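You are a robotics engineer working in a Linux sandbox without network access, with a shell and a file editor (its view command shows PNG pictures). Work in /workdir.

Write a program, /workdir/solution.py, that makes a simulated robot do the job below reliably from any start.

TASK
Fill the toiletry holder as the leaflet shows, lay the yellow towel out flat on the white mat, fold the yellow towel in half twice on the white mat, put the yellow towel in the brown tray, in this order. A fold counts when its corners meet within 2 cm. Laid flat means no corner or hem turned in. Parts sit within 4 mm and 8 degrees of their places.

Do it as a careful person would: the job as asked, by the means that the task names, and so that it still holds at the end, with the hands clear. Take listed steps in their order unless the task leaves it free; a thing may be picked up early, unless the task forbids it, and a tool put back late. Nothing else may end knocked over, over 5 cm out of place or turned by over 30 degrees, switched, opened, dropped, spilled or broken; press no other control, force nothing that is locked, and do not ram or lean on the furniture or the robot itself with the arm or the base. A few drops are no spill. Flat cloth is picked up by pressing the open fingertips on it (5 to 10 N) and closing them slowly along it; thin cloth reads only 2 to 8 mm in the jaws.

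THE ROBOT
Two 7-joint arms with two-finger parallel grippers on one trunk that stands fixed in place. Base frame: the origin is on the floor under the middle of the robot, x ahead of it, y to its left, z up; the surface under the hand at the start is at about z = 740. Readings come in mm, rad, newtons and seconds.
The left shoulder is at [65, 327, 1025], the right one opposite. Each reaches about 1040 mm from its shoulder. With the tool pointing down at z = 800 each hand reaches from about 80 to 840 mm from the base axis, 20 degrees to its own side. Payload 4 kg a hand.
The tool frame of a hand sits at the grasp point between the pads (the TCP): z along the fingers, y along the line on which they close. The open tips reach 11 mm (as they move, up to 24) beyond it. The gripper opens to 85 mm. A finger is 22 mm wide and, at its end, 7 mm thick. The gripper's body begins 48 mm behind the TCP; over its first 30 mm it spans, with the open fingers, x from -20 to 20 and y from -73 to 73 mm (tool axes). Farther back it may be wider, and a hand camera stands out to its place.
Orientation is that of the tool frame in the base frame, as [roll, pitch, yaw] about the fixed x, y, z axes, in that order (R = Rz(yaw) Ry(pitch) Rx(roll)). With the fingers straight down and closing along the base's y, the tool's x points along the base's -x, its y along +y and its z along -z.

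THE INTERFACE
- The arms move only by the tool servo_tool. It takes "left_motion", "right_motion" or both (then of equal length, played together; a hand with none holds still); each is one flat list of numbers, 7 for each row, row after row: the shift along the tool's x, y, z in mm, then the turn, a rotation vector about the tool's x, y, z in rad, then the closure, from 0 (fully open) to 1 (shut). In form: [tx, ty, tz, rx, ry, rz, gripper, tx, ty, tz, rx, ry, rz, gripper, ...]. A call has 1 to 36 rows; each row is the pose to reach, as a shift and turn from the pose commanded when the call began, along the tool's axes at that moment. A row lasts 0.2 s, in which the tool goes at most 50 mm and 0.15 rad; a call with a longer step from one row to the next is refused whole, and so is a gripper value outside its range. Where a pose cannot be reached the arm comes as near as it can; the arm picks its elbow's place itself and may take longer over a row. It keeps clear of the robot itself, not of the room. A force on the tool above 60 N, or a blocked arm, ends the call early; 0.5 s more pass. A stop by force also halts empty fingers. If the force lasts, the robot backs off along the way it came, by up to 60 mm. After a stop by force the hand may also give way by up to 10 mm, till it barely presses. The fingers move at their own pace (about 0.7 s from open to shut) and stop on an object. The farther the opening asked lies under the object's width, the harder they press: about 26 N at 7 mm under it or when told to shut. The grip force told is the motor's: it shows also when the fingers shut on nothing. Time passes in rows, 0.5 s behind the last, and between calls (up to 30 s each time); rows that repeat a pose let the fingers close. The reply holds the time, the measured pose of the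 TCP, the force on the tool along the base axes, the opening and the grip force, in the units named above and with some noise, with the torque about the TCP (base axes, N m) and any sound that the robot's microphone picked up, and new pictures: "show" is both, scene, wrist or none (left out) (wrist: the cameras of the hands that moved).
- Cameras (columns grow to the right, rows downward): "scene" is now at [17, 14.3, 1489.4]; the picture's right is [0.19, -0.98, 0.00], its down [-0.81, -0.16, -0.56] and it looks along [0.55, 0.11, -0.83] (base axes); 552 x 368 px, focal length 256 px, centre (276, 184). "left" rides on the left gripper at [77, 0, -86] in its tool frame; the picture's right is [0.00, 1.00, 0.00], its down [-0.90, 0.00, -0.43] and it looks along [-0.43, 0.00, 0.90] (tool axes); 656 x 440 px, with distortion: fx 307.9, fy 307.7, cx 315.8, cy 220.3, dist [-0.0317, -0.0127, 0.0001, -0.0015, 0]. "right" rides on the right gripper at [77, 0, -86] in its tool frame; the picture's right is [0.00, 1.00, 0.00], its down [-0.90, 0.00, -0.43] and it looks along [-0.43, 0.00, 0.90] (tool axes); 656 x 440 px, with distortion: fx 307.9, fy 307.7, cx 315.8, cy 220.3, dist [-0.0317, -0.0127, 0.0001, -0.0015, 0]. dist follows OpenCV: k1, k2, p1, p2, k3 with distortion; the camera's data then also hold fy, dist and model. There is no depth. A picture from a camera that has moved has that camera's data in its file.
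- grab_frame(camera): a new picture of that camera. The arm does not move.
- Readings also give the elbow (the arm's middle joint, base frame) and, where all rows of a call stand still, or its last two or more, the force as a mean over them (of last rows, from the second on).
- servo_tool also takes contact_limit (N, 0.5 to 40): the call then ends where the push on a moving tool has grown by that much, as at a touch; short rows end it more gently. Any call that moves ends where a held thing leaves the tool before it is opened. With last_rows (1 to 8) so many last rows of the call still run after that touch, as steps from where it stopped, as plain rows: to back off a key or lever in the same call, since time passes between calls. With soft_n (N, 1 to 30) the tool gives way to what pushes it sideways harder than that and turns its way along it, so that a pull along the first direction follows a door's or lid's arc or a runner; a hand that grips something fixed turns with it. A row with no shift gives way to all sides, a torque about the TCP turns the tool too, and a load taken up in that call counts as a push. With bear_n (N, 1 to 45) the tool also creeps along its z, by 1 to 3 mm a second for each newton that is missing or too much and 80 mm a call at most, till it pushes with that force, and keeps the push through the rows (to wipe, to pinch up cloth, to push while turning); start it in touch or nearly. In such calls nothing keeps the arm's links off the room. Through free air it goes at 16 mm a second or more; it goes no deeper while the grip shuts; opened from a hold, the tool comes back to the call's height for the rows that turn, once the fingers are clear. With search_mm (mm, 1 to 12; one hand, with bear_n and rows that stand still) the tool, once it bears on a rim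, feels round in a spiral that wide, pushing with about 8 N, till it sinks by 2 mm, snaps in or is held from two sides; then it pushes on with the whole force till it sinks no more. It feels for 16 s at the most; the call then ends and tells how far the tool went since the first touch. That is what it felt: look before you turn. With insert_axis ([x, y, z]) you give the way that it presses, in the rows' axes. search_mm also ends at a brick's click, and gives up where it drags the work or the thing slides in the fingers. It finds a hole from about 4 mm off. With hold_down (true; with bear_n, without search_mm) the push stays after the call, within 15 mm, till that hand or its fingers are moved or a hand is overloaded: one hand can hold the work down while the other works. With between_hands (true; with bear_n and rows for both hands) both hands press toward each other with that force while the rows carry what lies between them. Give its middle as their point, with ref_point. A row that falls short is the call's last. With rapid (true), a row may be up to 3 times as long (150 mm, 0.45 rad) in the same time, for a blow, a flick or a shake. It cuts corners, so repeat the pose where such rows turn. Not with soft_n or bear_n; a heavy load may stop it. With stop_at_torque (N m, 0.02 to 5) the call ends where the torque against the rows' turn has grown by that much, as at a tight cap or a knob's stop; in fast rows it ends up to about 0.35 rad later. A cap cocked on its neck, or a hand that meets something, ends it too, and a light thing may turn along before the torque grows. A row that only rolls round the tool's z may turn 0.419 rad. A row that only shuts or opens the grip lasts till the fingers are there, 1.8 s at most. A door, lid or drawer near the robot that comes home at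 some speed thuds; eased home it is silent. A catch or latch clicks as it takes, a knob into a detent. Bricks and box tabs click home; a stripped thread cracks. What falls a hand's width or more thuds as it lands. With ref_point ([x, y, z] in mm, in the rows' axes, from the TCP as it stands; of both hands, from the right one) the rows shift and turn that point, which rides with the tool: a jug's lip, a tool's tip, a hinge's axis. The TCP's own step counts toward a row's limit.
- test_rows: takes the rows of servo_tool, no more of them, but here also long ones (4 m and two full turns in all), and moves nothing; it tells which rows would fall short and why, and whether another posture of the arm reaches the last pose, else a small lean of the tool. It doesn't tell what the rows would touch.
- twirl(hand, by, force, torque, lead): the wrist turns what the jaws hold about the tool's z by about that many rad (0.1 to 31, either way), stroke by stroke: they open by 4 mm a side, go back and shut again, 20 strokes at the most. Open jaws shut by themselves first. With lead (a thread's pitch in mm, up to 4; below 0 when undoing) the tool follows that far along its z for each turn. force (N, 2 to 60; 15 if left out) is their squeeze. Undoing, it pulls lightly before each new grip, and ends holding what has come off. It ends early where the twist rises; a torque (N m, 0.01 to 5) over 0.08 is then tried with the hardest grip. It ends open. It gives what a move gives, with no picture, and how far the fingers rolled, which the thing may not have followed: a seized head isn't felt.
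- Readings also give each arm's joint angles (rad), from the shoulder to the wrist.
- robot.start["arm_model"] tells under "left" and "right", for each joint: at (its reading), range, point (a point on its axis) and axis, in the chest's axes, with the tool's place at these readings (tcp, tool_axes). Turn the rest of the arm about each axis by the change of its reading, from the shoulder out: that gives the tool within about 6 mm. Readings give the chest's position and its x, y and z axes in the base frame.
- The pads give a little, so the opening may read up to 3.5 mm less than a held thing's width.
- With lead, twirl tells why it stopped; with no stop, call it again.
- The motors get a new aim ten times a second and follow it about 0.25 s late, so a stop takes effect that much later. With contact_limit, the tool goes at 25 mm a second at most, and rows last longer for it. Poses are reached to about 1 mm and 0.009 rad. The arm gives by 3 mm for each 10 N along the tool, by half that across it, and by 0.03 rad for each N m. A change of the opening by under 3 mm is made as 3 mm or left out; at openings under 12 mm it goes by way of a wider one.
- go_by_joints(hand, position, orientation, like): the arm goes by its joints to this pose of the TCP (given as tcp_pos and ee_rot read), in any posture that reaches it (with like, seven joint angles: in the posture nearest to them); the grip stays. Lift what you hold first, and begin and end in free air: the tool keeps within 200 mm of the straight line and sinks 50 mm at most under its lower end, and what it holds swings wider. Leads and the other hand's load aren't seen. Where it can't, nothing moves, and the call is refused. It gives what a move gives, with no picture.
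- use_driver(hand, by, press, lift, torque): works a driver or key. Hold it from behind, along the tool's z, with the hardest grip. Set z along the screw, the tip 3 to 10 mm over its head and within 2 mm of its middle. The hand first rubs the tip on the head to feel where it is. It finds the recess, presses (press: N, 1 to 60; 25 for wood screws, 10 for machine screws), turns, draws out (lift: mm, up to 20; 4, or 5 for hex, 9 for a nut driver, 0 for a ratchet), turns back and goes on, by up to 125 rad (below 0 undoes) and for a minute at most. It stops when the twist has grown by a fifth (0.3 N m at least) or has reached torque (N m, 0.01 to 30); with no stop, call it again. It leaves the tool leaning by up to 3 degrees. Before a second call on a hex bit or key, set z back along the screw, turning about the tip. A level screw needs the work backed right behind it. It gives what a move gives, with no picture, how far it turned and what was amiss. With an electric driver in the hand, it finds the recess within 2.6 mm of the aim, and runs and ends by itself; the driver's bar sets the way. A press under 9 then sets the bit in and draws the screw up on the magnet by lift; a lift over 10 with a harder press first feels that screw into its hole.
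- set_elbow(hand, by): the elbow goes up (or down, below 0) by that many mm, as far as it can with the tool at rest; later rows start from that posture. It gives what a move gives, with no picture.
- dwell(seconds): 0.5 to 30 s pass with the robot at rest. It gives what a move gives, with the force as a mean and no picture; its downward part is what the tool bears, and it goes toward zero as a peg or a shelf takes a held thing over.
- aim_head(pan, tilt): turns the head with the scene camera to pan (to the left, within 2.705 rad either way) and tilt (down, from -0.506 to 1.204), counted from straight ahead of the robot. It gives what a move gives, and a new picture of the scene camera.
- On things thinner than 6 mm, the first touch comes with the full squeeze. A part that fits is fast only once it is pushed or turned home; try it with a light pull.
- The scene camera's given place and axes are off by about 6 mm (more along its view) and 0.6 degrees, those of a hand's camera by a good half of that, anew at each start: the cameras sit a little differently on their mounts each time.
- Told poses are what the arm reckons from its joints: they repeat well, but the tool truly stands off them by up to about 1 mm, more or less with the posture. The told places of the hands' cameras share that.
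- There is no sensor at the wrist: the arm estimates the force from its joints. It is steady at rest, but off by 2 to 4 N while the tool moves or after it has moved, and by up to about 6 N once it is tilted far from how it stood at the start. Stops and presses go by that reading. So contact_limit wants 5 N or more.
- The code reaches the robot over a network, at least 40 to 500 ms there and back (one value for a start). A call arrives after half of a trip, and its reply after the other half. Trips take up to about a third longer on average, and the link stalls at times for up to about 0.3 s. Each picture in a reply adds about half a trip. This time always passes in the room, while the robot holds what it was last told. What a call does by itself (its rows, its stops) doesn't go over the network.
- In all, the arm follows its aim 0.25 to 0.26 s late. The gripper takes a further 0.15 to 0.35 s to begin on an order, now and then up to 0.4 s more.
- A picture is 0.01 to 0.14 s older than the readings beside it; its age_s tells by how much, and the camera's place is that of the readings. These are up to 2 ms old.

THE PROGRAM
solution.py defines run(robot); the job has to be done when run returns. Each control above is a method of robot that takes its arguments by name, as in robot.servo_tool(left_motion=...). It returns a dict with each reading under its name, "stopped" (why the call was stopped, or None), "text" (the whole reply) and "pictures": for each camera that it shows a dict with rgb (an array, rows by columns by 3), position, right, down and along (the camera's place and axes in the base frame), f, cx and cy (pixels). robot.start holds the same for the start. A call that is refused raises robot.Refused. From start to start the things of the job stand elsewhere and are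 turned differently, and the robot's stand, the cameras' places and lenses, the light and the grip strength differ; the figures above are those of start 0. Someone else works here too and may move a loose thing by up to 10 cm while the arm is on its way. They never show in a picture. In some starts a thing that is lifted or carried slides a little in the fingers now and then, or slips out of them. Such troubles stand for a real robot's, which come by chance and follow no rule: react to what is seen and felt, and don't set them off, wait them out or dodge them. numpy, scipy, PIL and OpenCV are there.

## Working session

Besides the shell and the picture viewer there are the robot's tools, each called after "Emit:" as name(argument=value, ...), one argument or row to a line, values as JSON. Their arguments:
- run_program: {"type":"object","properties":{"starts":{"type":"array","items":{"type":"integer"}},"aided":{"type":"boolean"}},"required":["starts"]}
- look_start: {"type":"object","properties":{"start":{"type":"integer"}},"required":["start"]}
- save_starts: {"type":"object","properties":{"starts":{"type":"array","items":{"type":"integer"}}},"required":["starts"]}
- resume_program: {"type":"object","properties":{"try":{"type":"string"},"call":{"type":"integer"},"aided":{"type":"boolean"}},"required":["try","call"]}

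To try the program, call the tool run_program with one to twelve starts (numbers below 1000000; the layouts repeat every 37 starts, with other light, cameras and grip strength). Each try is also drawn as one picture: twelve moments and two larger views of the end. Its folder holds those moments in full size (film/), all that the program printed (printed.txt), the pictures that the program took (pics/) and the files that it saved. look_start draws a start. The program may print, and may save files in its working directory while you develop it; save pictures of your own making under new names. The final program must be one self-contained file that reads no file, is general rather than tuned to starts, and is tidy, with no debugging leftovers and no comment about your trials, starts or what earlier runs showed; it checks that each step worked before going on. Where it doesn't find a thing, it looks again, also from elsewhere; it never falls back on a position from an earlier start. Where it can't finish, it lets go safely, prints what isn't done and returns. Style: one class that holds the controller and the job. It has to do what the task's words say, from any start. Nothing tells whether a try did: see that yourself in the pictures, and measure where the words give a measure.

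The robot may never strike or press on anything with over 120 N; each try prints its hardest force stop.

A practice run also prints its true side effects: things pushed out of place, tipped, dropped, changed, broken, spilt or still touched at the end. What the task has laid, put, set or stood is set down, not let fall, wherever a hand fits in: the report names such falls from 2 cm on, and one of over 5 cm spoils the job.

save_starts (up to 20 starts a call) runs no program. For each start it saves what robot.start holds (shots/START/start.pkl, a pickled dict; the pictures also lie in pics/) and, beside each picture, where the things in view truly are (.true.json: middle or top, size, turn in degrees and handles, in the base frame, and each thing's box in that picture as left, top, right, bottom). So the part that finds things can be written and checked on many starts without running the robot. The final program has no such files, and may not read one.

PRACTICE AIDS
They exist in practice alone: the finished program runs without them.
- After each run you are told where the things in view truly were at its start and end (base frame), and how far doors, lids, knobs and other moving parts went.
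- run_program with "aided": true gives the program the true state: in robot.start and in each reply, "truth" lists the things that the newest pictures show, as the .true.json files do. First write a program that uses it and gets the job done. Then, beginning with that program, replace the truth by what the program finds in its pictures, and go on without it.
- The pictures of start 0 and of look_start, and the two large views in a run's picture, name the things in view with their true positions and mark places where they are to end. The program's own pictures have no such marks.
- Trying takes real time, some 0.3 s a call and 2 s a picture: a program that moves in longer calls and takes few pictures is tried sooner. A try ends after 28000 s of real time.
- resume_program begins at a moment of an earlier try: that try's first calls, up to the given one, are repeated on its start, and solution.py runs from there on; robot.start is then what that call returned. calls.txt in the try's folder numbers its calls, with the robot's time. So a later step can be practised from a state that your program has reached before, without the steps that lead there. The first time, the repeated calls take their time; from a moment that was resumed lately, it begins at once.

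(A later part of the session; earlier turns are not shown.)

```bash
cd /workdir && cat src/e_sight.py src/f_cloth.py
```

```text
    # ---------------------------------------------------------------- seeing the towel

    def silhouette(self, view, near, within=280):
        """The towel's outline on the table, counter-clockwise with a point each mm, or None if it is not in view."""
        h, s, _ = np.moveaxis(view["hsv"], -1, 0)
        yellow = self.likeness(view, "towel") * (abs(wrap(h - COLOURS["towel"][0])) < 2 * COLOURS["towel"][1])
        core = self.mask(view, "towel") & (s > 0.38)
        if "holder" in self.seen:
            holder = self.seen["holder"]
            block = holder["place"] + rounded_box(np.add(HOLDER_SIZE, 8), 1, True) @ holder["turn"].T
            cover = np.zeros(core.shape, np.uint8)
            cv2.fillConvexPoly(cover, cv2.convexHull(self.project(view, block).round().astype(np.int32)), 1)
            yellow, core = yellow * (cover == 0), core & (cover == 0)
        half, level = 480, TABLE + 6
        yellow, core = (self.from_above(view, image, near, half, level, 1) for image in (yellow, core))
        _, labels = cv2.connectedComponents(cv2.erode(np.uint8(core > 0.5), np.ones((7, 7))))
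        weights = np.bincount(labels[half - within:half + within, half - within:half + within].ravel())[1:]
        if not weights.size or weights.max() < 0.06 * within ** 2:
            return None
        core = labels == weights.argmax() + 1
        cloth = (yellow > 0.42 * np.median(yellow[core])) & (cv2.dilate(np.uint8(core), np.ones((31, 31))) > 0)
        contours, _ = cv2.findContours(cv2.morphologyEx(np.uint8(cloth), cv2.MORPH_OPEN, np.ones((3, 3))),
                                       cv2.RETR_EXTERNAL, cv2.CHAIN_APPROX_NONE)
        contour = max(contours, key=cv2.contourArea)
        contour = contour[::1 if cv2.contourArea(contour, True) > 0 else -1, 0] + (np.array(near[:2]) - half)
        closed = gaussian_filter1d(contour, 1.5, axis=0, mode="wrap")[[*range(len(contour)), 0]]
        run = np.append(0, np.linalg.norm(np.diff(closed, axis=0), axis=1).cumsum())
        return np.array([np.interp(np.arange(run[-1]), run, coordinate) for coordinate in closed.T]).T

    @staticmethod
    def area(outline):
        return cv2.contourArea(outline.astype(np.float32))

    @staticmethod
    def box(outline):
        """The middle, axes and side lengths of the least rectangle round an outline; the first axis is nearest x."""
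        angle = wrap(cv2.minAreaRect(outline.astype(np.float32))[2], 90)
        axes = np.array([heading(angle), heading(angle + 90)])
        local = outline @ axes.T
        return (local.min(0) + local.max(0)) / 2 @ axes, axes, np.ptp(local, axis=0)

    def corners(self, outline):
        """The corners of a squarish outline: near right, far right, far left, near left."""
        axes = self.box(outline)[1]
        diagonals = np.array([[-1, -1], [1, -1], [1, 1], [-1, 1]]) @ axes
        return outline[(outline @ diagonals.T).argmax(0)] + 1.5 * diagonals

    @staticmethod
    def tips(outline):
        """The outline's pointed places, each with how far it is from a clean right angle."""
        def bend(arm):
            back, ahead = outline - np.roll(outline, arm, 0), np.roll(outline, -arm, 0) - outline
            return wrap(bearing(ahead.T) - bearing(back.T))

        sharp = bend(14)
        peaks = np.flatnonzero((sharp > 40) & (sharp == maximum_filter1d(sharp, 31, mode="wrap")))
        return peaks, (abs(sharp - 85) + abs(bend(40) - 88))[peaks] / 2

    def view_towel(self):
        """Look at the towel from high above, following it if it has been moved. Returns its outline."""
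        mat = self.seen["mat"]["place"][:2]
        elsewhere = [mat + offset for offset in ((-70, -380), (0, 0), (150, -330), (0, -650), (0, 300))]
        for _ in range(9):
            if self.towel is None and not elsewhere:
                break
            near = elsewhere.pop(0) if self.towel is None else self.towel
            hand = "left" if near[1] > -100 else "right"
            self.make_room(hand)
            self.travel(hand, self.vantage(hand, near, 1200))
            outline = self.silhouette(self.look(hand), near)
            self.towel = None if outline is None else self.box(outline)[0]
            if outline is not None and np.linalg.norm(self.towel - near) < 45:
                return outline
        raise Setback("the towel is not to be seen")

    def lies_as_seen(self, view, outline, point):
        """Whether a close view shows the towel's edge near a point where the outline has it."""
        distance = np.linalg.norm(outline - point[:2], axis=1)
        near = distance < distance.min() + 50
        inward = across((np.roll(outline, -3, 0) - np.roll(outline, 3, 0)).T).T[near] / 6
        agreed = []
        for depth in (8, -8):
            points = np.c_[outline[near] + depth * inward, np.full(near.sum(), TABLE + 6)]
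            yellow = self.sample(self.mask(view, "towel"), self.project(view, points)[None])[0] > 0.5
            agreed += list((yellow == (depth > 0))[~self.hidden(view, "towel", points)])
        return len(agreed) < 20 or np.mean(agreed) > 0.75

    # ---------------------------------------------------------------- handling cloth

    def carry(self, stages, **options):
        """Take the hands in step through stages, each a pose for each hand. Returns why they ended early, or None."""
        stages = [self.arrange(stage) for stage in stages]
        return self.follow({hand: [stage[hand] for stage in stages] for hand in stages[0]}, **options)

    def can_carry(self, stages):
        """Whether the two arms get through the stages."""
        stages = [self.arrange(stage) for stage in stages]
        motions = {hand + "_motion": self.motion(hand, [stage[hand] for stage in stages]) for hand in HANDS}
        try:
            return "fall short" not in self.robot.test_rows(**motions)["text"]
        except self.robot.Refused:
            return False

    def holding(self):
        """The hands that have cloth between their fingers."""
        return [hand for hand in self.pinched if self.opening[hand] == 0 and self.width(hand) > 1.5]

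    def haul(self, stages, one_is_enough=False, **options):
        """Carry cloth through stages."""
        stopped = self.carry(stages, **options)
        if stopped and one_is_enough and len(self.holding()) == 1:
            stopped = self.carry(stages, **options)
        if stopped or len(self.holding()) < (1 if one_is_enough else len(self.pinched)):
            raise Setback(f"the towel has not come along: {stopped or 'the fingers are empty'}")

    def pinch(self, grips, outline):
        """Press the open fingertips on the cloth and close them slowly along it."""
        self.pinched = grips = self.arrange(grips, pinching=True)
        if self.carry([{hand: self.changed(grip, z=z) for hand, grip in grips.items()} for z in (930, 815)]):
            raise Setback("the hands cannot get at the towel")
        for hand, grip in grips.items():
            if not self.lies_as_seen(self.look(hand), outline, grip):
                raise Setback("the towel has moved")
        self.move({hand: [self.changed(grip, 24 * UP)] for hand, grip in grips.items()}, step=20, rest=0)
        self.follow({hand: [grip] for hand, grip in grips.items()}, step=5, contact_limit=7)
        start = max(grip[6] for grip in grips.values())
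        openings = [start] * 3 + list(np.linspace(start, 13, int((start - 13) / 3.6) + 1)) + [4] * 3
        # A slight rise and fall keeps the rows from waiting for the fingers.
        self.play({hand: [self.changed(self.pose(hand), 0.3 * (i % 2) * UP, opening=opening)
                          for i, opening in enumerate(openings)] for hand in grips}, bear_n=8)
        self.play({hand: [self.changed(self.pose(hand), opening=0)] * 3 for hand in grips})
        if len(self.holding()) < len(grips):
            raise Setback("missed the towel")

    def let_go(self):
        """Lay what the hands hold of the towel back where they took it, open them and rise."""
        holding = self.holding()
        if holding:
            self.carry([{hand: self.changed(self.pinched[hand], 40 * UP, opening=0) for hand in holding}], step=20)
        if holding:
            self.carry([{hand: self.changed(self.pose(hand), z=TABLE + 10) for hand in holding}], step=5, contact_limit=8)
        self.play({hand: [self.changed(self.pose(hand), opening=max(self.opening[hand], self.width(hand) + 30))] * 4
                   for hand in HANDS})
        self.carry([{hand: self.changed(self.pose(hand), z=max(self.pose(hand)[2], 900)) for hand in HANDS}])

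    # ---------------------------------------------------------------- spreading the towel

    def towel_place(self):
        """Where the middle of the flat towel is to lie."""
        mat = self.seen["mat"]["place"]
        return mat[:2] + [np.interp(mat[0], (530, 630), (-8, -18)), np.clip(self.room_on_mat() - TOWEL / 2 - 30, -30, -12)]

    def hems(self, outline):
        """Ways to lift the towel, the likeliest to unfold it first.

        Each is two pinches on the ends of what looks like a hem, and the way along x in which the
        cloth is to trail when it is laid down.
        """
        def pinch_at(corner, way):
            side = np.roll(outline, -corner, 0)[way * np.arange(8, 69, 10)]
            inward = unit(side[4] - side[0])
            kink = np.ptp(wrap(bearing(np.diff(side, axis=0).T) - bearing(inward)))
            used = sum(np.linalg.norm(outline[corner] - place) < 60 for place in self.tried[-4:])
            return np.append(side[2] + 11 * way * across(inward), bearing(inward)), kink / 3 + 15 * used

        tips = dict(zip(*self.tips(outline)))
        for direction in np.array([heading(angle) for angle in range(0, 360, 45)]):
            if all(np.linalg.norm(outline[(outline @ direction).argmax()] - outline[tip]) > 50 for tip in tips):
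                tips[(outline @ direction).argmax()] = 50
        spread = max(self.area(outline) / TOWEL ** 2 - 0.45, 0)
        options = []
        for first, second in permutations(tips, 2):
            (left, left_flaw), (right, right_flaw) = pinch_at(first, -1), pinch_at(second, 1)
            length = np.linalg.norm(outline[second] - outline[first])
            inward = across(unit(outline[second] - outline[first]))
            if np.linalg.norm(left[:2] - right[:2]) > 65 and length < TOWEL + 20:
                cost = (tips[first] + tips[second] + left_flaw + right_flaw + spread * max(TOWEL - 10 - length, 0)
                        + ((outline[first] - outline) @ inward).max() / 3
                        + abs(wrap(np.array([left[2], right[2]]) - bearing(inward))).sum() / 8)
                options += [(cost + abs(bearing(trail * inward)) / 15, dict(zip(HANDS[::trail], (left, right))), trail)
                            for trail in (1, -1) if abs(bearing(trail * inward)) < 125]
        return [option[1:] for option in sorted(options, key=lambda option: option[0])]

    def spread(self, outline):
        """Lift the towel by two corners, draw the hem taut, and lay the towel down on the mat."""
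        def abreast(middle, z, apart, swing=0.0, lean=0.0, opening=0.0):
            return {hand: np.array([*(middle + side * apart / 2 * heading(90 + swing * wrap(bearing(hem) - 90))), z,
                                    yaws[hand] + swing * (grips[hand][3] - yaws[hand]), lean, 0, opening])
                    for hand, side in zip(HANDS, (1, -1))}

        def at(s, z, apart, opening=0.0):
            """The hands at a distance from where the held hem is to lie."""
            lean = np.interp(z, (775, 995), (0, 28)) * (trail > 0)
            return abreast(self.towel_place() + [trail * (s - TOWEL / 2), 0], z, apart, 0, lean, opening)

        for pinches, trail in self.hems(outline)[:8]:
            grips, yaws = {}, {}
            for hand, side in zip(HANDS, (1, -1)):
                point, swing = pinches[hand][:2], wrap(pinches[hand][2] - bearing([trail, 0]))
                roll = 90 * side + swing - bearing(point - SHOULDER[hand][:2])
                yaws[hand] = 90 * side * (1 if abs(roll) < 140 else -1)
                grips[hand] = np.array([*point, TABLE + 4, yaws[hand] + swing, 0, 0, 40])
            hem, start = grips["left"][:2] - grips["right"][:2], (grips["left"][:2] + grips["right"][:2]) / 2
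            apart = min(np.linalg.norm(hem) - 4, TOWEL - 30)
            goal = self.towel_place() + [75 * trail, 0]
            lift = [{hand: self.changed(grip, z=800, opening=0) for hand, grip in grips.items()},
                    *(abreast(start + share * (goal - start), z, apart, swing)
                      for share, z, swing in ((0, 870, 0.9), (0.15, 940, 0.55), (0.5, 1020, 0.1))), at(220, 1040, apart)]
            if self.can_carry([{hand: self.changed(grip, z=900) for hand, grip in grips.items()}, grips, *lift]):
                break
        else:
            raise Setback("the arms cannot get at a hem of the towel")
        self.tried += [grip[:2] for grip in grips.values()]
        self.pinch(grips, outline)
        self.haul(lift[:1], step=20)
        self.haul(lift[1:], True, step=36)
        for _ in range(2):
            if apart < TOWEL - 45 and len(self.holding()) == 2:
                self.carry([at(220, 1040, apart)])
                self.carry([at(220, 1040, TOWEL - 16)], step=4, contact_limit=6)
                apart = np.linalg.norm(self.pose("left")[:2] - self.pose("right")[:2]) - 6
        self.haul([at(s, z, apart) for s, z in ((310, 1025), (305, 995), (270, 970), (175, 890), (95, 810), (54, 775))],
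                  True, step=30, rest=0)
        self.haul([at(s, z, apart) for s, z in ((57, 760), (63, 747))], True, step=10, rest=0)
        # As they open, the outer fingers smooth the hem out.
        self.carry([*(at(63 - 5 * i, 745, apart, 10 * i) for i in range(1, 6)), *(at(33, z, apart, 50) for z in (745, 775))],
                   rest=0)
        self.carry([{hand: self.changed(self.pose(hand), z=900) for hand in HANDS}])
        self.tried = [pose[:2] for pose in at(15, 0, apart).values()]
        self.towel = self.towel_place()
```

```bash
cd /workdir && cat src/g_fold.py src/h_tray.py src/z_run.py; cat dev/mk.sh dev/harness.py dev/x_all.py dev/x_tow.py dev/x_f.py
```

```text
    # ---------------------------------------------------------------- folding the towel

    def corner_near(self, view, expected, outward):
        """The towel's corner that points outward near where it is expected."""
        outline = self.silhouette(view, expected, 45)
        near = [] if outline is None else outline[np.linalg.norm(outline - expected, axis=1) < 40]
        if len(near) < 20:
            raise Setback("the towel has slid away")
        return near[(near @ outward).argmax()] + 1.5 * outward

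    def edge_near(self, view, expected, outward):
        """How far outward of where it is expected the towel's edge lies, or None if it does not show."""
        outline = self.silhouette(view, expected - 15 * outward, 45)
        offsets = np.zeros((0, 2)) if outline is None else (outline - expected) @ np.array([outward, across(outward)]).T
        offsets = offsets[(abs(offsets) < (25, 10)).all(1), 0]
        return np.median(offsets) if len(offsets) > 15 and np.ptp(offsets) < 8 else None

    def fold(self, outline, layers):
        """Carry a hem over onto the opposite one: the left hem of the flat towel, the near end of the strip."""
        def stage(points, z, lean, opening=0.0):
            poses = {hand: np.array([*point, TABLE + z, bearing(way) + 90, *(lean * way), opening])
                     for hand, point in zip(HANDS, points)}
            if layers == 2:
                poses["left"][4:6] -= 12 * across(way)
                poses["right"][3:6] += [-180, *(12 * across(way))]
            return poses

        # The second fold pushes its inner layer out; the first one allows for half of that by a shear.
        inset, short, shear, lean, half = FOLD[layers]
        level = 9 + 10 * layers
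        left, right, right_goal, left_goal = np.roll(self.corners(outline), -1 - layers, 0)
        way = unit(left_goal + right_goal - left - right) if layers == 1 else unit(left_goal - left)
        inward = np.array([[-1], [1]]) * across(way)
        if layers == 2:  # the open side of the strip has no single corner
            end = outline[(outline - left) @ inward[0] > 100]
            right = left + 146 * inward[0] + np.percentile((end - left) @ way, 3) * way
        starts = np.array([left, right]) + inset * inward
        goals = starts + (np.array([left_goal, right_goal]) - starts) @ way[:, None] * way
        self.pinch(stage(starts + 16 * way, 4 * layers, 3 + 3 * layers, 38), outline)
        self.haul([stage(starts + share * (goals - starts), z, tilt)
                   for share, z, tilt in ((0.07, 35, 6), (0.27, 80, 5), (0.51, 125, 0), (0.72, 85, 0))], step=20, rest=2)
        views = [self.look(hand) for hand in HANDS]
        corners = np.array([self.corner_near(view, goal, way - side) for view, goal, side in zip(views, (left_goal, right_goal), inward)])
        aside = (corners - [left_goal, right_goal] if layers == 2 else corners - [left, right]) @ across(way)
        goals = goals + ((corners - goals) @ way)[:, None] * way
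        goals += (shear + (aside.mean() if layers == 1 else aside[0])) * across(way)
        points = goals - (short + 14) * way
        self.haul([stage(points - 10 * way, level + 15, lean / 2)], step=20, rest=0)
        for k in range(3):
            self.haul([stage(points, level, lean)], step=10, rest=2)
            behind = [self.edge_near(self.look(hand), crease, -way) for hand, crease in zip(HANDS, goals + 8 * inward - half * way)]
            log('  CREASE', layers, k, 'short', (goals - points) @ way, 'behind', [b if b is None else round(b, 1) for b in behind], 'goals', goals.tolist() if k == 0 else '')
            if k < 2:
                points = points + 7 * way
        self.carry([stage(points, level, lean, 50)] * 3, rest=0)
        # The open fingers smooth the hem forward before they rise.
        self.carry([stage(points + s * way, level + z, 6 + 3 * layers, 50) for s, z in ((15, 0), (58, 0), (64, 21))],
                   step=12, rest=0)
        self.carry([{hand: self.changed(self.pose(hand), z=900) for hand in HANDS}])
        self.towel = (3 * goals + starts).mean(0) / 4

    # ---------------------------------------------------------------- putting the towel away

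    def view_tray(self):
        """Look at the tray from high above, following it if it has been moved."""
        mat = self.seen["mat"]["place"]
        elsewhere = [mat + offset for offset in ((150, -330, 0), (-50, -450, 0), (200, -600, 0), (200, -50, 0))]
        self.make_room("right")
        for _ in range(7):
            if "tray" not in self.seen and not elsewhere:
                break
            near = self.seen.pop("tray")["place"] if "tray" in self.seen else elsewhere.pop(0)
            self.travel("right", self.vantage("right", near, 1200))
            tray = self.find(self.look("right"), "tray", near, 260)
            if tray:
                self.seen["tray"] = tray
                if np.linalg.norm(tray["place"][:2] - near[:2]) < 60:
                    return
        raise Setback("the tray is not to be seen")

    def put_in_tray(self, outline):
        """Pinch the folded towel up through all its layers and lay it down in the tray, far end first."""
        def stage(s, z, lean, opening=0.0):
            point = middle + s * way - 22 * across(way)
            return {"right": np.array([*point, TABLE + z, bearing(way) - 90, *(lean * way), opening])}

        middle, (way, _), _ = self.box(outline)
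        self.make_room("right")
        self.pinch(stage(-25, 14, 0, 76), outline)
        if self.width("right") < 14:
            raise Setback("not all layers of the towel are in the fingers")
        self.haul([stage(-25, 125, 0)], step=20)
        for _ in range(4):
            middle, way = self.seen["tray"]["place"][:2], heading(wrap(bearing(self.seen["tray"]["turn"][:, 0]), 90))
            self.haul([stage(30, 125, 20)], step=18)
            tray = self.fit([self.look("right")], "tray", self.seen["tray"], (4, 4, 0.1, 0.05, 0.05, 2))
            if tray["support"] > 0.4:
                break
            self.view_tray()
        self.haul([stage(30, 88, 20), stage(-15, 50, 20), stage(-35, 30, 5), stage(-25, 21, 0)], step=18)
        self.carry([stage(-25, 21, 0, 80)] * 3, rest=0)
        self.carry([stage(-25, 160, 0, 80)], step=20)
        self.towel = middle

    # ---------------------------------------------------------------- the job

    def folds(self, outline):
        """How many neat folds an outline shows, or None if the towel lies untidily."""
        corners, (_, _, sides) = self.corners(outline), self.box(outline)
        hems = np.linalg.norm(corners - np.roll(corners, 1, 0), axis=1)
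        if self.area(outline) > 0.92 * TOWEL ** 2 and hems.min() > TOWEL - 20:
            return 0 if (self.tips(outline)[1] < 14).sum() == 4 else None
        if self.area(outline) > 0.85 * sides.prod() and TOWEL / 2 - 12 < sides[1] < TOWEL / 2 + 20:
            if abs(sides[0] - TOWEL) < 22:
                return 1
            if abs(sides[0] - TOWEL / 2) < 22:
                return 2
        return None

    def lies_on(self, outline, name, size):
        thing = self.seen[name]
        return (abs((outline - thing["place"][:2]) @ thing["turn"][:2, :2]) < np.array(size[:2]) / 2).all()

    def tend_towel(self):
        """Spread, fold and put away the towel, judging after each step what it needs next."""
        self.view_tray()
        self.calibrate("right", "tray")
        reached = None
        for _ in range(12):
            try:
                outline = self.view_towel()
                folds = self.folds(outline)
                if folds == reached == 2 and self.lies_on(outline, "tray", TRAY_SIZE):
                    return
                in_order = folds == 0 or (None not in (folds, reached) and folds <= reached + 1)
                reached = folds if in_order and self.lies_on(outline, "mat", np.add(MAT_SIZE, 30)) else None
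                if reached is None:
                    self.spread(outline)
                elif reached < 2:
                    self.fold(outline, reached + 1)
                else:
                    self.put_in_tray(outline)
            except Setback as setback:
                print(f"Trying again: {setback}.")
                self.let_go()
        raise Setback("the towel is not done")

    def run(self):
        for hand in ("right", "left"):
            self.take_posture(hand)
        self.fill_holder()
        self.tend_towel()


def run(robot):
    Job(robot).run()
#!/bin/bash
# mk.sh [experiment file] : build solution.py ; without argument the clean program
cd /workdir
if [ -z "$1" ]; then cat src/*.py > solution.py; else cat src/*.py $1 dev/harness.py > solution.py; fi
python3 -m py_compile solution.py && wc -l solution.py
python3 dev/smoke.py


# ======== development harness
import pickle, time, functools, traceback, builtins
np.set_printoptions(precision=1, suppress=True, linewidth=250)
_log = open('log.txt', 'w')
def log(*a):
    builtins.print(*a, file=_log, flush=True)
def _short(x):
    if isinstance(x, dict):
        if 'hsv' in x: return '<%s %s>' % (x['camera'], x.get('n'))
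        if 'place' in x and 'turn' in x: return '{%s yaw %.1f tilt %.1f %s}' % (x['place'], bearing(x['turn'][:, 0]), np.degrees(np.arccos(min(1, x['turn'][2, 2]))), ' '.join('%s %.2f' % (k, x[k]) for k in ('score', 'support') if k in x))
        return '{' + ', '.join('%s: %s' % (k, _short(v)) for k, v in x.items()) + '}'
    if isinstance(x, (list, tuple)): return '[' + ', '.join(_short(v) for v in x[:8]) + ']'
    if isinstance(x, np.ndarray): return str(x).replace('\n', '') if x.size < 17 else '<arr>'
    if isinstance(x, float): return '%.2f' % x
    return '<fn>' if callable(x) else str(x)
class Proxy:
    def __init__(s, r): s.r = r; s.start = r.start; s.Refused = r.Refused; s.n = 0; s.tape = []; s.truth = {}; s.t0 = time.time(); s.see(r.start)
    def see(s, rep):
        T = rep.get('truth', []); T = T['things'] if isinstance(T, dict) else T
        for t in T:
            if t['name'] == 'yellow towel' and s.truth.get(t['name']) != t: log('      TOWEL', np.array(t['own_corners']).astype(int).tolist(), t['lies_open'], t['top_z'])
            elif t['name'] in s.truth and 'foot_top_z' in t and 'foot_top_z' in s.truth[t['name']] and s.truth[t['name']]['centre'] != t['centre']: log('      TRUE', t['name'], t['centre'], t['yaw'], t['tilt'])
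            if t['name'] not in s.truth or 'centre' in t or 'centre' not in s.truth[t['name']]: s.truth[t['name']] = t
    def __getattr__(s, name):
        def f(**kw):
            rep = getattr(s.r, name)(**kw); s.n += 1
            if name == 'test_rows': log(s.n, 'test', rep['text'][:400].replace('\n', ' / '), int(time.time() - s.t0)); return rep
            hs = [h for h in HANDS if h + '_motion' in kw or kw.get('hand') == h]
            log(s.n, name[:5], {k: v for k, v in kw.items() if 'motion' not in k and k not in ('like', 'orientation', 'position')} or '', ' | '.join('%s n%d p%s F%s w%s g%s' % (h[0], len(kw.get(h + '_motion', [])) // 7, rep[h + '_tcp_pos'], rep[h + '_ft_force'], rep[h + '_gripper_width'], rep[h + '_grip_force']) for h in hs), (rep.get('stopped') or '')[:70].replace('stopped in ','').replace('the force on the tool changed by as much','touch'), rep.get('clock'), int(time.time() - s.t0))
            for l in rep['text'].split('\n'):
                if not l.startswith(('clock', 'left_', 'right_', 'left joints', 'right joints', 'chest', 'head', 'truth')) and l.strip() and l!='taken' and l!=rep.get('stopped'): log('    >', l[:260])
            s.see(rep)
            return rep
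        return f
def _trace(name):
    f = getattr(Job, name)
    def g(self, *a, **k):
        try: r = f(self, *a, **k)
        except Setback as e:
            log('  !', name, _short(a), e); raise
        log('  .', name, _short(a), '->', _short(r)); return r
    setattr(Job, name, g)
for _n in TRACE: _trace(_n)
_look = Job.look
def _look2(self, c):
    v = _look(self, c); v['n'] = self.robot.n; return v
Job.look = _look2
KEEP=('opening','gain','mount','seen','filled','held','towel','pinched','tried')
def checkpoint(j): pickle.dump({k: getattr(j, k) for k in KEEP}, open('state_%d.pkl' % j.robot.n, 'wb'))
_vt = Job.view_towel
def _vt2(j):
    checkpoint(j); n0=j.robot.n; o = _vt(j); C=j.corners(o); T=np.array(j.robot.truth.get('yellow towel',{}).get('own_corners',np.zeros((4,3))))
    log('  OUT from %d area %.2f'%(n0,j.area(o)/290**2),'box',j.box(o)[2].round(),'fill %.2f'%(j.area(o)/j.box(o)[2].prod()),'rel',(j.box(o)[0]-j.seen['mat']['place'][:2]).round(),'hems',np.linalg.norm(C-np.roll(C,-1,0),axis=1).round(),'tips',j.tips(o)[1].round(),'folds',j.folds(o),
        'gaps',sorted(int(round(np.linalg.norm(T[i,:2]-T[k,:2]))) for i in range(4) for k in range(i)),'open',j.robot.truth.get('yellow towel',{}).get('lies_open'))
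    return o
Job.view_towel = _vt2
_cm = Job.clear_mat
def _cm2(j): checkpoint(j); log('  CLEAR from %d room %.0f'%(j.robot.n,j.room_on_mat())); _cm(j); log('  CLEARED room %.0f'%j.room_on_mat(),_short(j.seen['holder']))
Job.clear_mat = _cm2
def print(*a): log('  SAY',*a)
def run(robot):
    j = Job(Proxy(robot))
    if 'STATE' in globals():
        import base64; j.robot.n=STATE[0]; j.__dict__.update(pickle.loads(base64.b64decode(STATE[1])))
    try: main(j)
    except Exception: traceback.print_exc(file=_log); builtins.print(traceback.format_exc()[-120:])
    log('mount', {k: v.round(2).tolist() for k, v in j.mount.items()}); _log.flush()
TRACE=['find','fit','take','insert','best_grip','is_seated','track_holder','set_down']
def main(j): j.run()
TRACE=['can_carry']
def main(j):
    for h in ('right','left'): j.take_posture(h)
    j.search(['holder','mat',*LEAFLET]); j.calibrate('left','holder'); log('CLEARED',_short(j.seen['mat']))
    j.tend_towel()
TRACE=[]
FOLD={1: (12, 35, 9, 0, 152), 2: (19, 32, 0, 10, 156)}
def main(j):
    log('CLEARED')
    for k in (1,2): j.fold(j.view_towel(),k)
    j.view_towel()
```

```bash
cd /workdir && cat src/c_vision.py
```

```text
    # ---------------------------------------------------------------- cameras

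    def look(self, camera):
        reply = self.robot.grab_frame(camera=camera)
        self.state.update(reply)
        return self.view_of(camera, reply["pictures"][camera])

    def view_of(self, camera, picture):
        """A picture in white light, with its camera's data."""
        dist = picture.get("dist")
        view = {"camera": camera, "origin": np.array(picture["position"], float),
                "axes": np.array([picture[k] for k in ("right", "down", "along")], float).T,
                "focal": np.array([picture["f"], picture.get("fy") or picture["f"]], float),
                "centre": np.array([picture["cx"], picture["cy"]], float),
                "dist": np.zeros(5) if dist is None else np.array(dist, float)}
        rgb = cv2.GaussianBlur(np.asarray(picture["rgb"], np.float32) / 255, (0, 0), 0.6)
        if camera not in self.gain:
            table = self.from_above(view, rgb, (650, 50), 600, TABLE, 8).reshape(-1, 3)
            table = table[table[:, 1] > 0.24]
            redness = table[:, 0] / table[:, 1]
            self.gain[camera] = TABLE_RGB / np.median(table[redness < np.percentile(redness, 8) + 0.05], axis=0)
        view["rgb"] = (rgb * self.gain[camera]).astype(np.float32)
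        view["hsv"] = cv2.cvtColor(view["rgb"], cv2.COLOR_RGB2HSV)
        return view

    def lens(self, view, mount=None):
        """The camera's place and axes, corrected for how it sits on its mount."""
        mount = self.mount[view["camera"]] if mount is None else mount
        return view["origin"] + view["axes"] @ mount[:3], view["axes"] @ turn(mount[3:])

    def project(self, view, points, mount=None):
        origin, axes = self.lens(view, mount)
        local = (points - origin) @ axes
        x, y = np.moveaxis(local[..., :2] / np.maximum(local[..., 2:], 1e-3), -1, 0).clip(-1.6, 1.6)
        k1, k2, p1, p2, k3 = view["dist"]
        r = np.minimum(x * x + y * y, 2.0)
        radial = 1 + r * (k1 + r * (k2 + r * k3))
        return view["centre"] + view["focal"] * np.stack(
            [x * radial + 2 * p1 * x * y + p2 * (r + 2 * x * x), y * radial + p1 * (r + 2 * y * y) + 2 * p2 * x * y], -1)

    def onto(self, view, pixel, z):
        """Where the ray through a pixel meets the level z."""
        origin, axes = self.lens(view)
        flat = ((np.asarray(pixel, float) - view["centre"]) / view["focal"]).reshape(1, 1, 2)
        ray = axes @ np.append(cv2.undistortPoints(flat, np.eye(3), view["dist"]), 1)
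        return origin + ray * (z - origin[2]) / min(ray[2], -1e-3)

    @staticmethod
    def sample(image, pixels, outside=0.0):
        return cv2.remap(np.asarray(image, np.float32), pixels.astype(np.float32), None, cv2.INTER_LINEAR,
                         borderMode=cv2.BORDER_CONSTANT, borderValue=(outside,) * 3)

    def from_above(self, view, image, middle, half, z, scale, outside=0.0):
        """The image laid on the level z; columns run along x and rows along y."""
        steps = np.arange(-round(half / scale), round(half / scale) + 1) * scale
        x, y = np.meshgrid(middle[0] + steps, middle[1] + steps)
        return self.sample(image, self.project(view, np.stack([x, y, np.full_like(x, z, float)], -1)), outside)

    @staticmethod
    def mask(view, name):
        hue, tolerance, pale, strong, dark = COLOURS[name]
        h, s, v = np.moveaxis(view["hsv"], -1, 0)
        mask = (abs(wrap(h - hue)) <= tolerance) & (s >= pale) & (s <= strong) & (v >= dark)
        if name == "orange":
            mask |= (abs(h - 29) <= 4) & (s > 0.5) & (v >= dark)  # yellower where the light falls on it
        if name == "holder" and mask.any():
            mask &= v > 0.66 * np.percentile(v[mask], 80)  # its recesses are darker
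        return mask

    @staticmethod
    def likeness(view, name):
        """An image that drops at the outline of the named thing."""
        rgb = view["rgb"]
        if name == "mat":
            return rgb[..., 0] / 2
        chroma = rgb.max(-1) - rgb.min(-1)
        off = np.radians(abs(wrap(view["hsv"][..., 0] - COLOURS[name][0])))
        if name in ("holder", "towel", "tray"):
            return chroma * np.cos(off)
        return np.maximum(chroma * (np.cos(off) - 1.5 * np.sin(off)), -0.02)

    # ---------------------------------------------------------------- finding rigid things

    @staticmethod
    def rests(name):
        """For each side that a thing can lie on, the upright one first, the turns that it can have."""
        half, full = range(0, 180, 10), range(0, 360, 12)
        sides = {"soap": [((0, 0, 0), half), ((90, 0, 0), half), ((0, 90, 0), half)],
                 "holder": [((0, 0, 0), range(0, 360, 4))], "tray": [((0, 0, 0), range(-45, 45, 4))],
                 "mat": [((0, 0, 0), range(-12, 13, 3))]}.get(name, [((0, 0, 0), [0]), ((0, 90, 0), full)])
        return [[turn(yaw * UP) @ turn(side) for yaw in yaws] for side, yaws in sides]

    @staticmethod
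    def recess(name):
        """The rim of a part's recess, in the holder's frame."""
        if name == "soap":
            rim = np.array([[26, 11, 0], [-26, 11, 0], [-26, -11, 0], [26, -11, 0]])
        else:
            rim = ring(17, 0)
        return rim + [*LEAFLET[name], HOLDER_SIZE[2] / 2]

    def spot(self, view, name, rests, near, within):
        """The place and turn at which the thing's silhouette best covers its colour, or None."""
        mask = self.mask(view, name)
        blobs = cv2.morphologyEx(mask.astype(np.uint8), cv2.MORPH_CLOSE, np.ones((5, 5)))
        _, _, stats, middles = cv2.connectedComponentsWithStats(blobs)
        hidden = (view["hsv"][..., 2] < 0.22) & (view["hsv"][..., 1] < 0.25)
        for other in LEAFLET:
            hidden |= self.mask(view, other)
        evidence = np.where(hidden & ~mask, 0.3, mask)
        cloud = np.vstack(self.shapes[name])
        size = np.linalg.norm(cloud, axis=1).max()
        origin = self.lens(view)[0]
        best, tried = (0.3, None), 0
        for i in np.argsort(-stats[1:, cv2.CC_STAT_AREA])[:12] + 1:
            guess = self.onto(view, middles[i], TABLE + min(cloud[:, 2].max(), 40))
            area = stats[i, cv2.CC_STAT_AREA] * (np.linalg.norm(guess - origin) / view["focal"][0]) ** 2
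            astray = near is not None and np.linalg.norm(guess[:2] - near[:2]) > within
            if astray or not (280 < guess[0] < 1050 and abs(guess[1]) < 850) or area < 0.08 * size ** 2:
                continue
            scale = max(size / 45, 1.5)
            shown = self.from_above(view, evidence, guess, 3 * size, guess[2], scale, 0.3)
            for rest in rests:
                place = np.append(guess[:2], TABLE - (cloud @ rest.T)[:, 2].min())
                stencil = self.stencil(name, place, rest, origin, guess[2], scale, round(2 * size / scale))
                _, score, _, at = cv2.minMaxLoc(cv2.matchTemplate(shown, stencil, cv2.TM_CCORR))
                if score > best[0]:
                    shift = (np.array(at) - (len(shown) - len(stencil)) / 2) * scale
                    best = (score, {"place": place + [*shift, 0], "turn": rest, "score": score,
                                    "covered": score * np.sum(stencil > 0)})
            tried += 1
            if tried == 4:
                break
        return best[1]

    def stencil(self, name, place, rest, origin, z, scale, half):
        """Weights for a thing's shadow on the level z, cast from the camera: plus inside, minus around."""
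        def fill(points, value):
            rays = place + points @ rest.T - origin
            shadow = (origin + rays * (z - origin[2]) / rays[:, 2:])[:, :2]
            corners = np.round(((shadow - place[:2]) / scale + half) * 8).astype(np.int32)
            cv2.fillConvexPoly(inside, cv2.convexHull(corners), value, shift=3)

        inside = np.zeros((2 * half + 1, 2 * half + 1), np.uint8)
        for part in self.shapes[name]:
            fill(part[part[:, 2] > 0] if name == "holder" else part, 1)
        around = cv2.dilate(inside, np.ones((9, 9)))
        if name == "holder":
            for part in LEAFLET:
                fill(self.recess(part), 0)
        around -= inside
        if name in BOTTLES and rest[2, 2] < 0.7:
            fill(np.vstack([ring(16, -LABEL / 2), ring(16, LABEL / 2)]), 0)
        return (inside / max(inside.sum(), 1) - around / max(around.sum(), 1)).astype(np.float32)

    def outline(self, view, name, place, rest):
        """Points of the thing, in its own frame, that lie on its outline, with the outline's outward normals."""
        def trace(cloud, sign=1):
            pixels = self.project(view, place + cloud @ rest.T)
            hull = cv2.convexHull(pixels.astype(np.float32), returnPoints=False).ravel()
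            for a, b in zip(hull, np.roll(hull, -1)):
                side = pixels[b] - pixels[a]
                count = int(min(np.linalg.norm(side), 600) / 3) + 1
                for t in (np.arange(count) + 0.5) / count:
                    points.append(cloud[a] + t * (cloud[b] - cloud[a]))
                    normals.append(-sign * unit(across(side)))
            return pixels[hull].astype(np.float32)

        points, normals = [], []
        hulls = [trace(part) for part in self.shapes[name]]
        pixels = self.project(view, place + np.array(points) @ rest.T)
        keep = [all(cv2.pointPolygonTest(hull, tuple(p), True) < 0.5 for hull in hulls) for p in pixels]
        if name == "holder":
            for part in LEAFLET:
                if part not in self.filled:
                    trace(self.recess(part), -1)
        points, normals = np.array(points), np.array(normals)
        keep = np.append(keep, np.ones(len(points) - len(keep), bool))
        if name in BOTTLES:  # the glossy foot of a standing bottle mirrors the table
            keep &= points[:, 2] > -30 if rest[2, 2] > 0.7 else abs(points[:, 2]) > LABEL / 2
        keep &= ~self.hidden(view, name, place + points @ rest.T)
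        return points[keep], normals[keep]

    def hidden(self, view, name, points):
        """Which points lie outside the picture, behind the fingers, or behind a part other than the named one."""
        pixels, origin = self.project(view, points), self.lens(view)[0]
        _, saturation, value = self.sample(view["hsv"], pixels[None])[0].T
        hidden = (value < 0.2) | ((value < 0.34) & (saturation < 0.15))
        for other, part in self.seen.items():
            if other in LEAFLET and other != name:
                cloud = part["place"] + np.vstack(self.shapes[other]) @ part["turn"].T
                hull = cv2.convexHull(self.project(view, cloud).astype(np.float32))
                behind = np.linalg.norm(points - origin, axis=1) > np.linalg.norm(part["place"] - origin) - 15
                hidden[behind] |= np.array([cv2.pointPolygonTest(hull, tuple(p), True) > -2 for p in pixels[behind]], bool)
        return hidden

    def edges(self, view, name, pixels, normals, reach):
        """For each pixel: how far along its normal the thing's edge lies, and how clear it is (0 to 1)."""
        steps = np.arange(-reach - 1, reach + 1.1, 0.5)
        rays = pixels[:, None] + steps[:, None] * normals[:, None]
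        profile = self.sample(self.likeness(view, name), rays, np.nan)
        drop = np.nan_to_num(profile[:, :-4] - profile[:, 4:])
        rows, k = np.arange(len(drop)), drop[:, 1:-1].argmax(1) + 1
        before, peak, after = drop[rows, k - 1], drop[rows, k], drop[rows, k + 1]
        offset = steps[k + 2] + np.clip(0.25 * (after - before) / np.maximum(2 * peak - before - after, 1e-6), -0.5, 0.5)
        within = self.sample(self.mask(view, name), (pixels + (offset - 3)[:, None] * normals)[None])[0] > 0.5
        beyond = self.sample(view["hsv"], (pixels + (offset + 3)[:, None] * normals)[None])[0]
        finger = (beyond[:, 2] < 0.27) & (beyond[:, 1] < 0.18)
        clear = within & ~finger & (peak >= np.maximum(before, after)) & (peak > 0.015)
        return offset, clear * np.minimum(peak / 0.06, 1)

    def fit(self, views, name, thing, loose=(20, 20, 0.3, 0.1, 0.1, 10), reaches=(7, 4, 2.5, 2.5), axes=np.eye(3),
            calibrate=False):
        """Lay the thing's outline on the edges in the views.

        loose tells how far it may shift along and turn about the axes. With calibrate, the camera's
        seat on its mount is fitted too.
        """
        camera = views[0]["camera"]
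        spread = np.array([*loose, 0.5] + ([3, 3, 5, 0.4, 0.4, 0.4] if calibrate else []), float)

        def unpack(x):
            change = x * spread
            return (thing["place"] + axes @ change[:3], turn(axes @ change[3:6]) @ thing["turn"], change[6],
                    change[7:] if calibrate else None)

        def gaps(x):
            place, rest, swell, mount = unpack(x)
            return np.concatenate([
                weight * (((self.project(view, place + points @ rest.T, mount) - goal) * normals).sum(1) + swell)
                for view, points, normals, goal, weight in marks])

        def misfit(x):
            gap = gaps(x)
            return np.append(2.5 * x, np.sign(gap) * tolerance * np.sqrt(np.log1p((gap / tolerance) ** 2)))

        x = np.zeros(len(spread))
        x[7:] = self.mount[camera][:len(x) - 7] / spread[7:]
        for reach in reaches:
            place, rest = unpack(x)[:2]
            marks, total, tolerance = [], 0, max(reach / 3, 0.8)
            for view in views:
                points, normals = self.outline(view, name, place, rest)
                if len(points):
                    pixels = self.project(view, place + points @ rest.T)
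                    offset, weight = self.edges(view, name, pixels, normals, reach)
                    goal, good = pixels + offset[:, None] * normals, weight > 0
                    marks.append((view, points[good], normals[good], goal[good], weight[good]))
                    total += len(points)
            if total < 8:
                return dict(thing, support=0)
            x = least_squares(misfit, x, max_nfev=15).x
            if calibrate:
                self.mount[camera] = unpack(x)[3]
        place, rest = unpack(x)[:2]
        return dict(thing, place=place, turn=rest, support=(abs(gaps(x)) < 1).sum() / total)

    def grounded(self, name, thing):
        """The thing with its lowest point on the table."""
        lowest = (np.vstack(self.shapes[name]) @ thing["turn"].T)[:, 2].min()
        return dict(thing, place=np.append(thing["place"][:2], TABLE - lowest))

    def find(self, view, name, near=None, within=170):
        """The thing's place and turn as one view shows them, or None."""
        options = []
        for side, rests in enumerate(self.rests(name)):
            guess = self.spot(view, name, rests, near, within)
            if guess is None:
                continue
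            thing = self.fit([view], name, guess)
            if name in LEAFLET and near is not None and thing["support"] < 0.5 and guess["score"] > 0.55:
                propped = self.fit([view], name, guess, (20, 20, 20, 10, 10, 10), (12, 7, 4, 2.5))
                if propped["support"] > thing["support"] + 0.25:
                    thing = propped
            options.append(dict(thing, merit=thing["score"] + thing["support"] - 0.2 * (side > 0)))
        return max((thing for thing in options if thing["merit"] > 0.75), default=None,
                   key=lambda thing: thing["merit"] + 0.5 * np.log(thing["covered"]))
```

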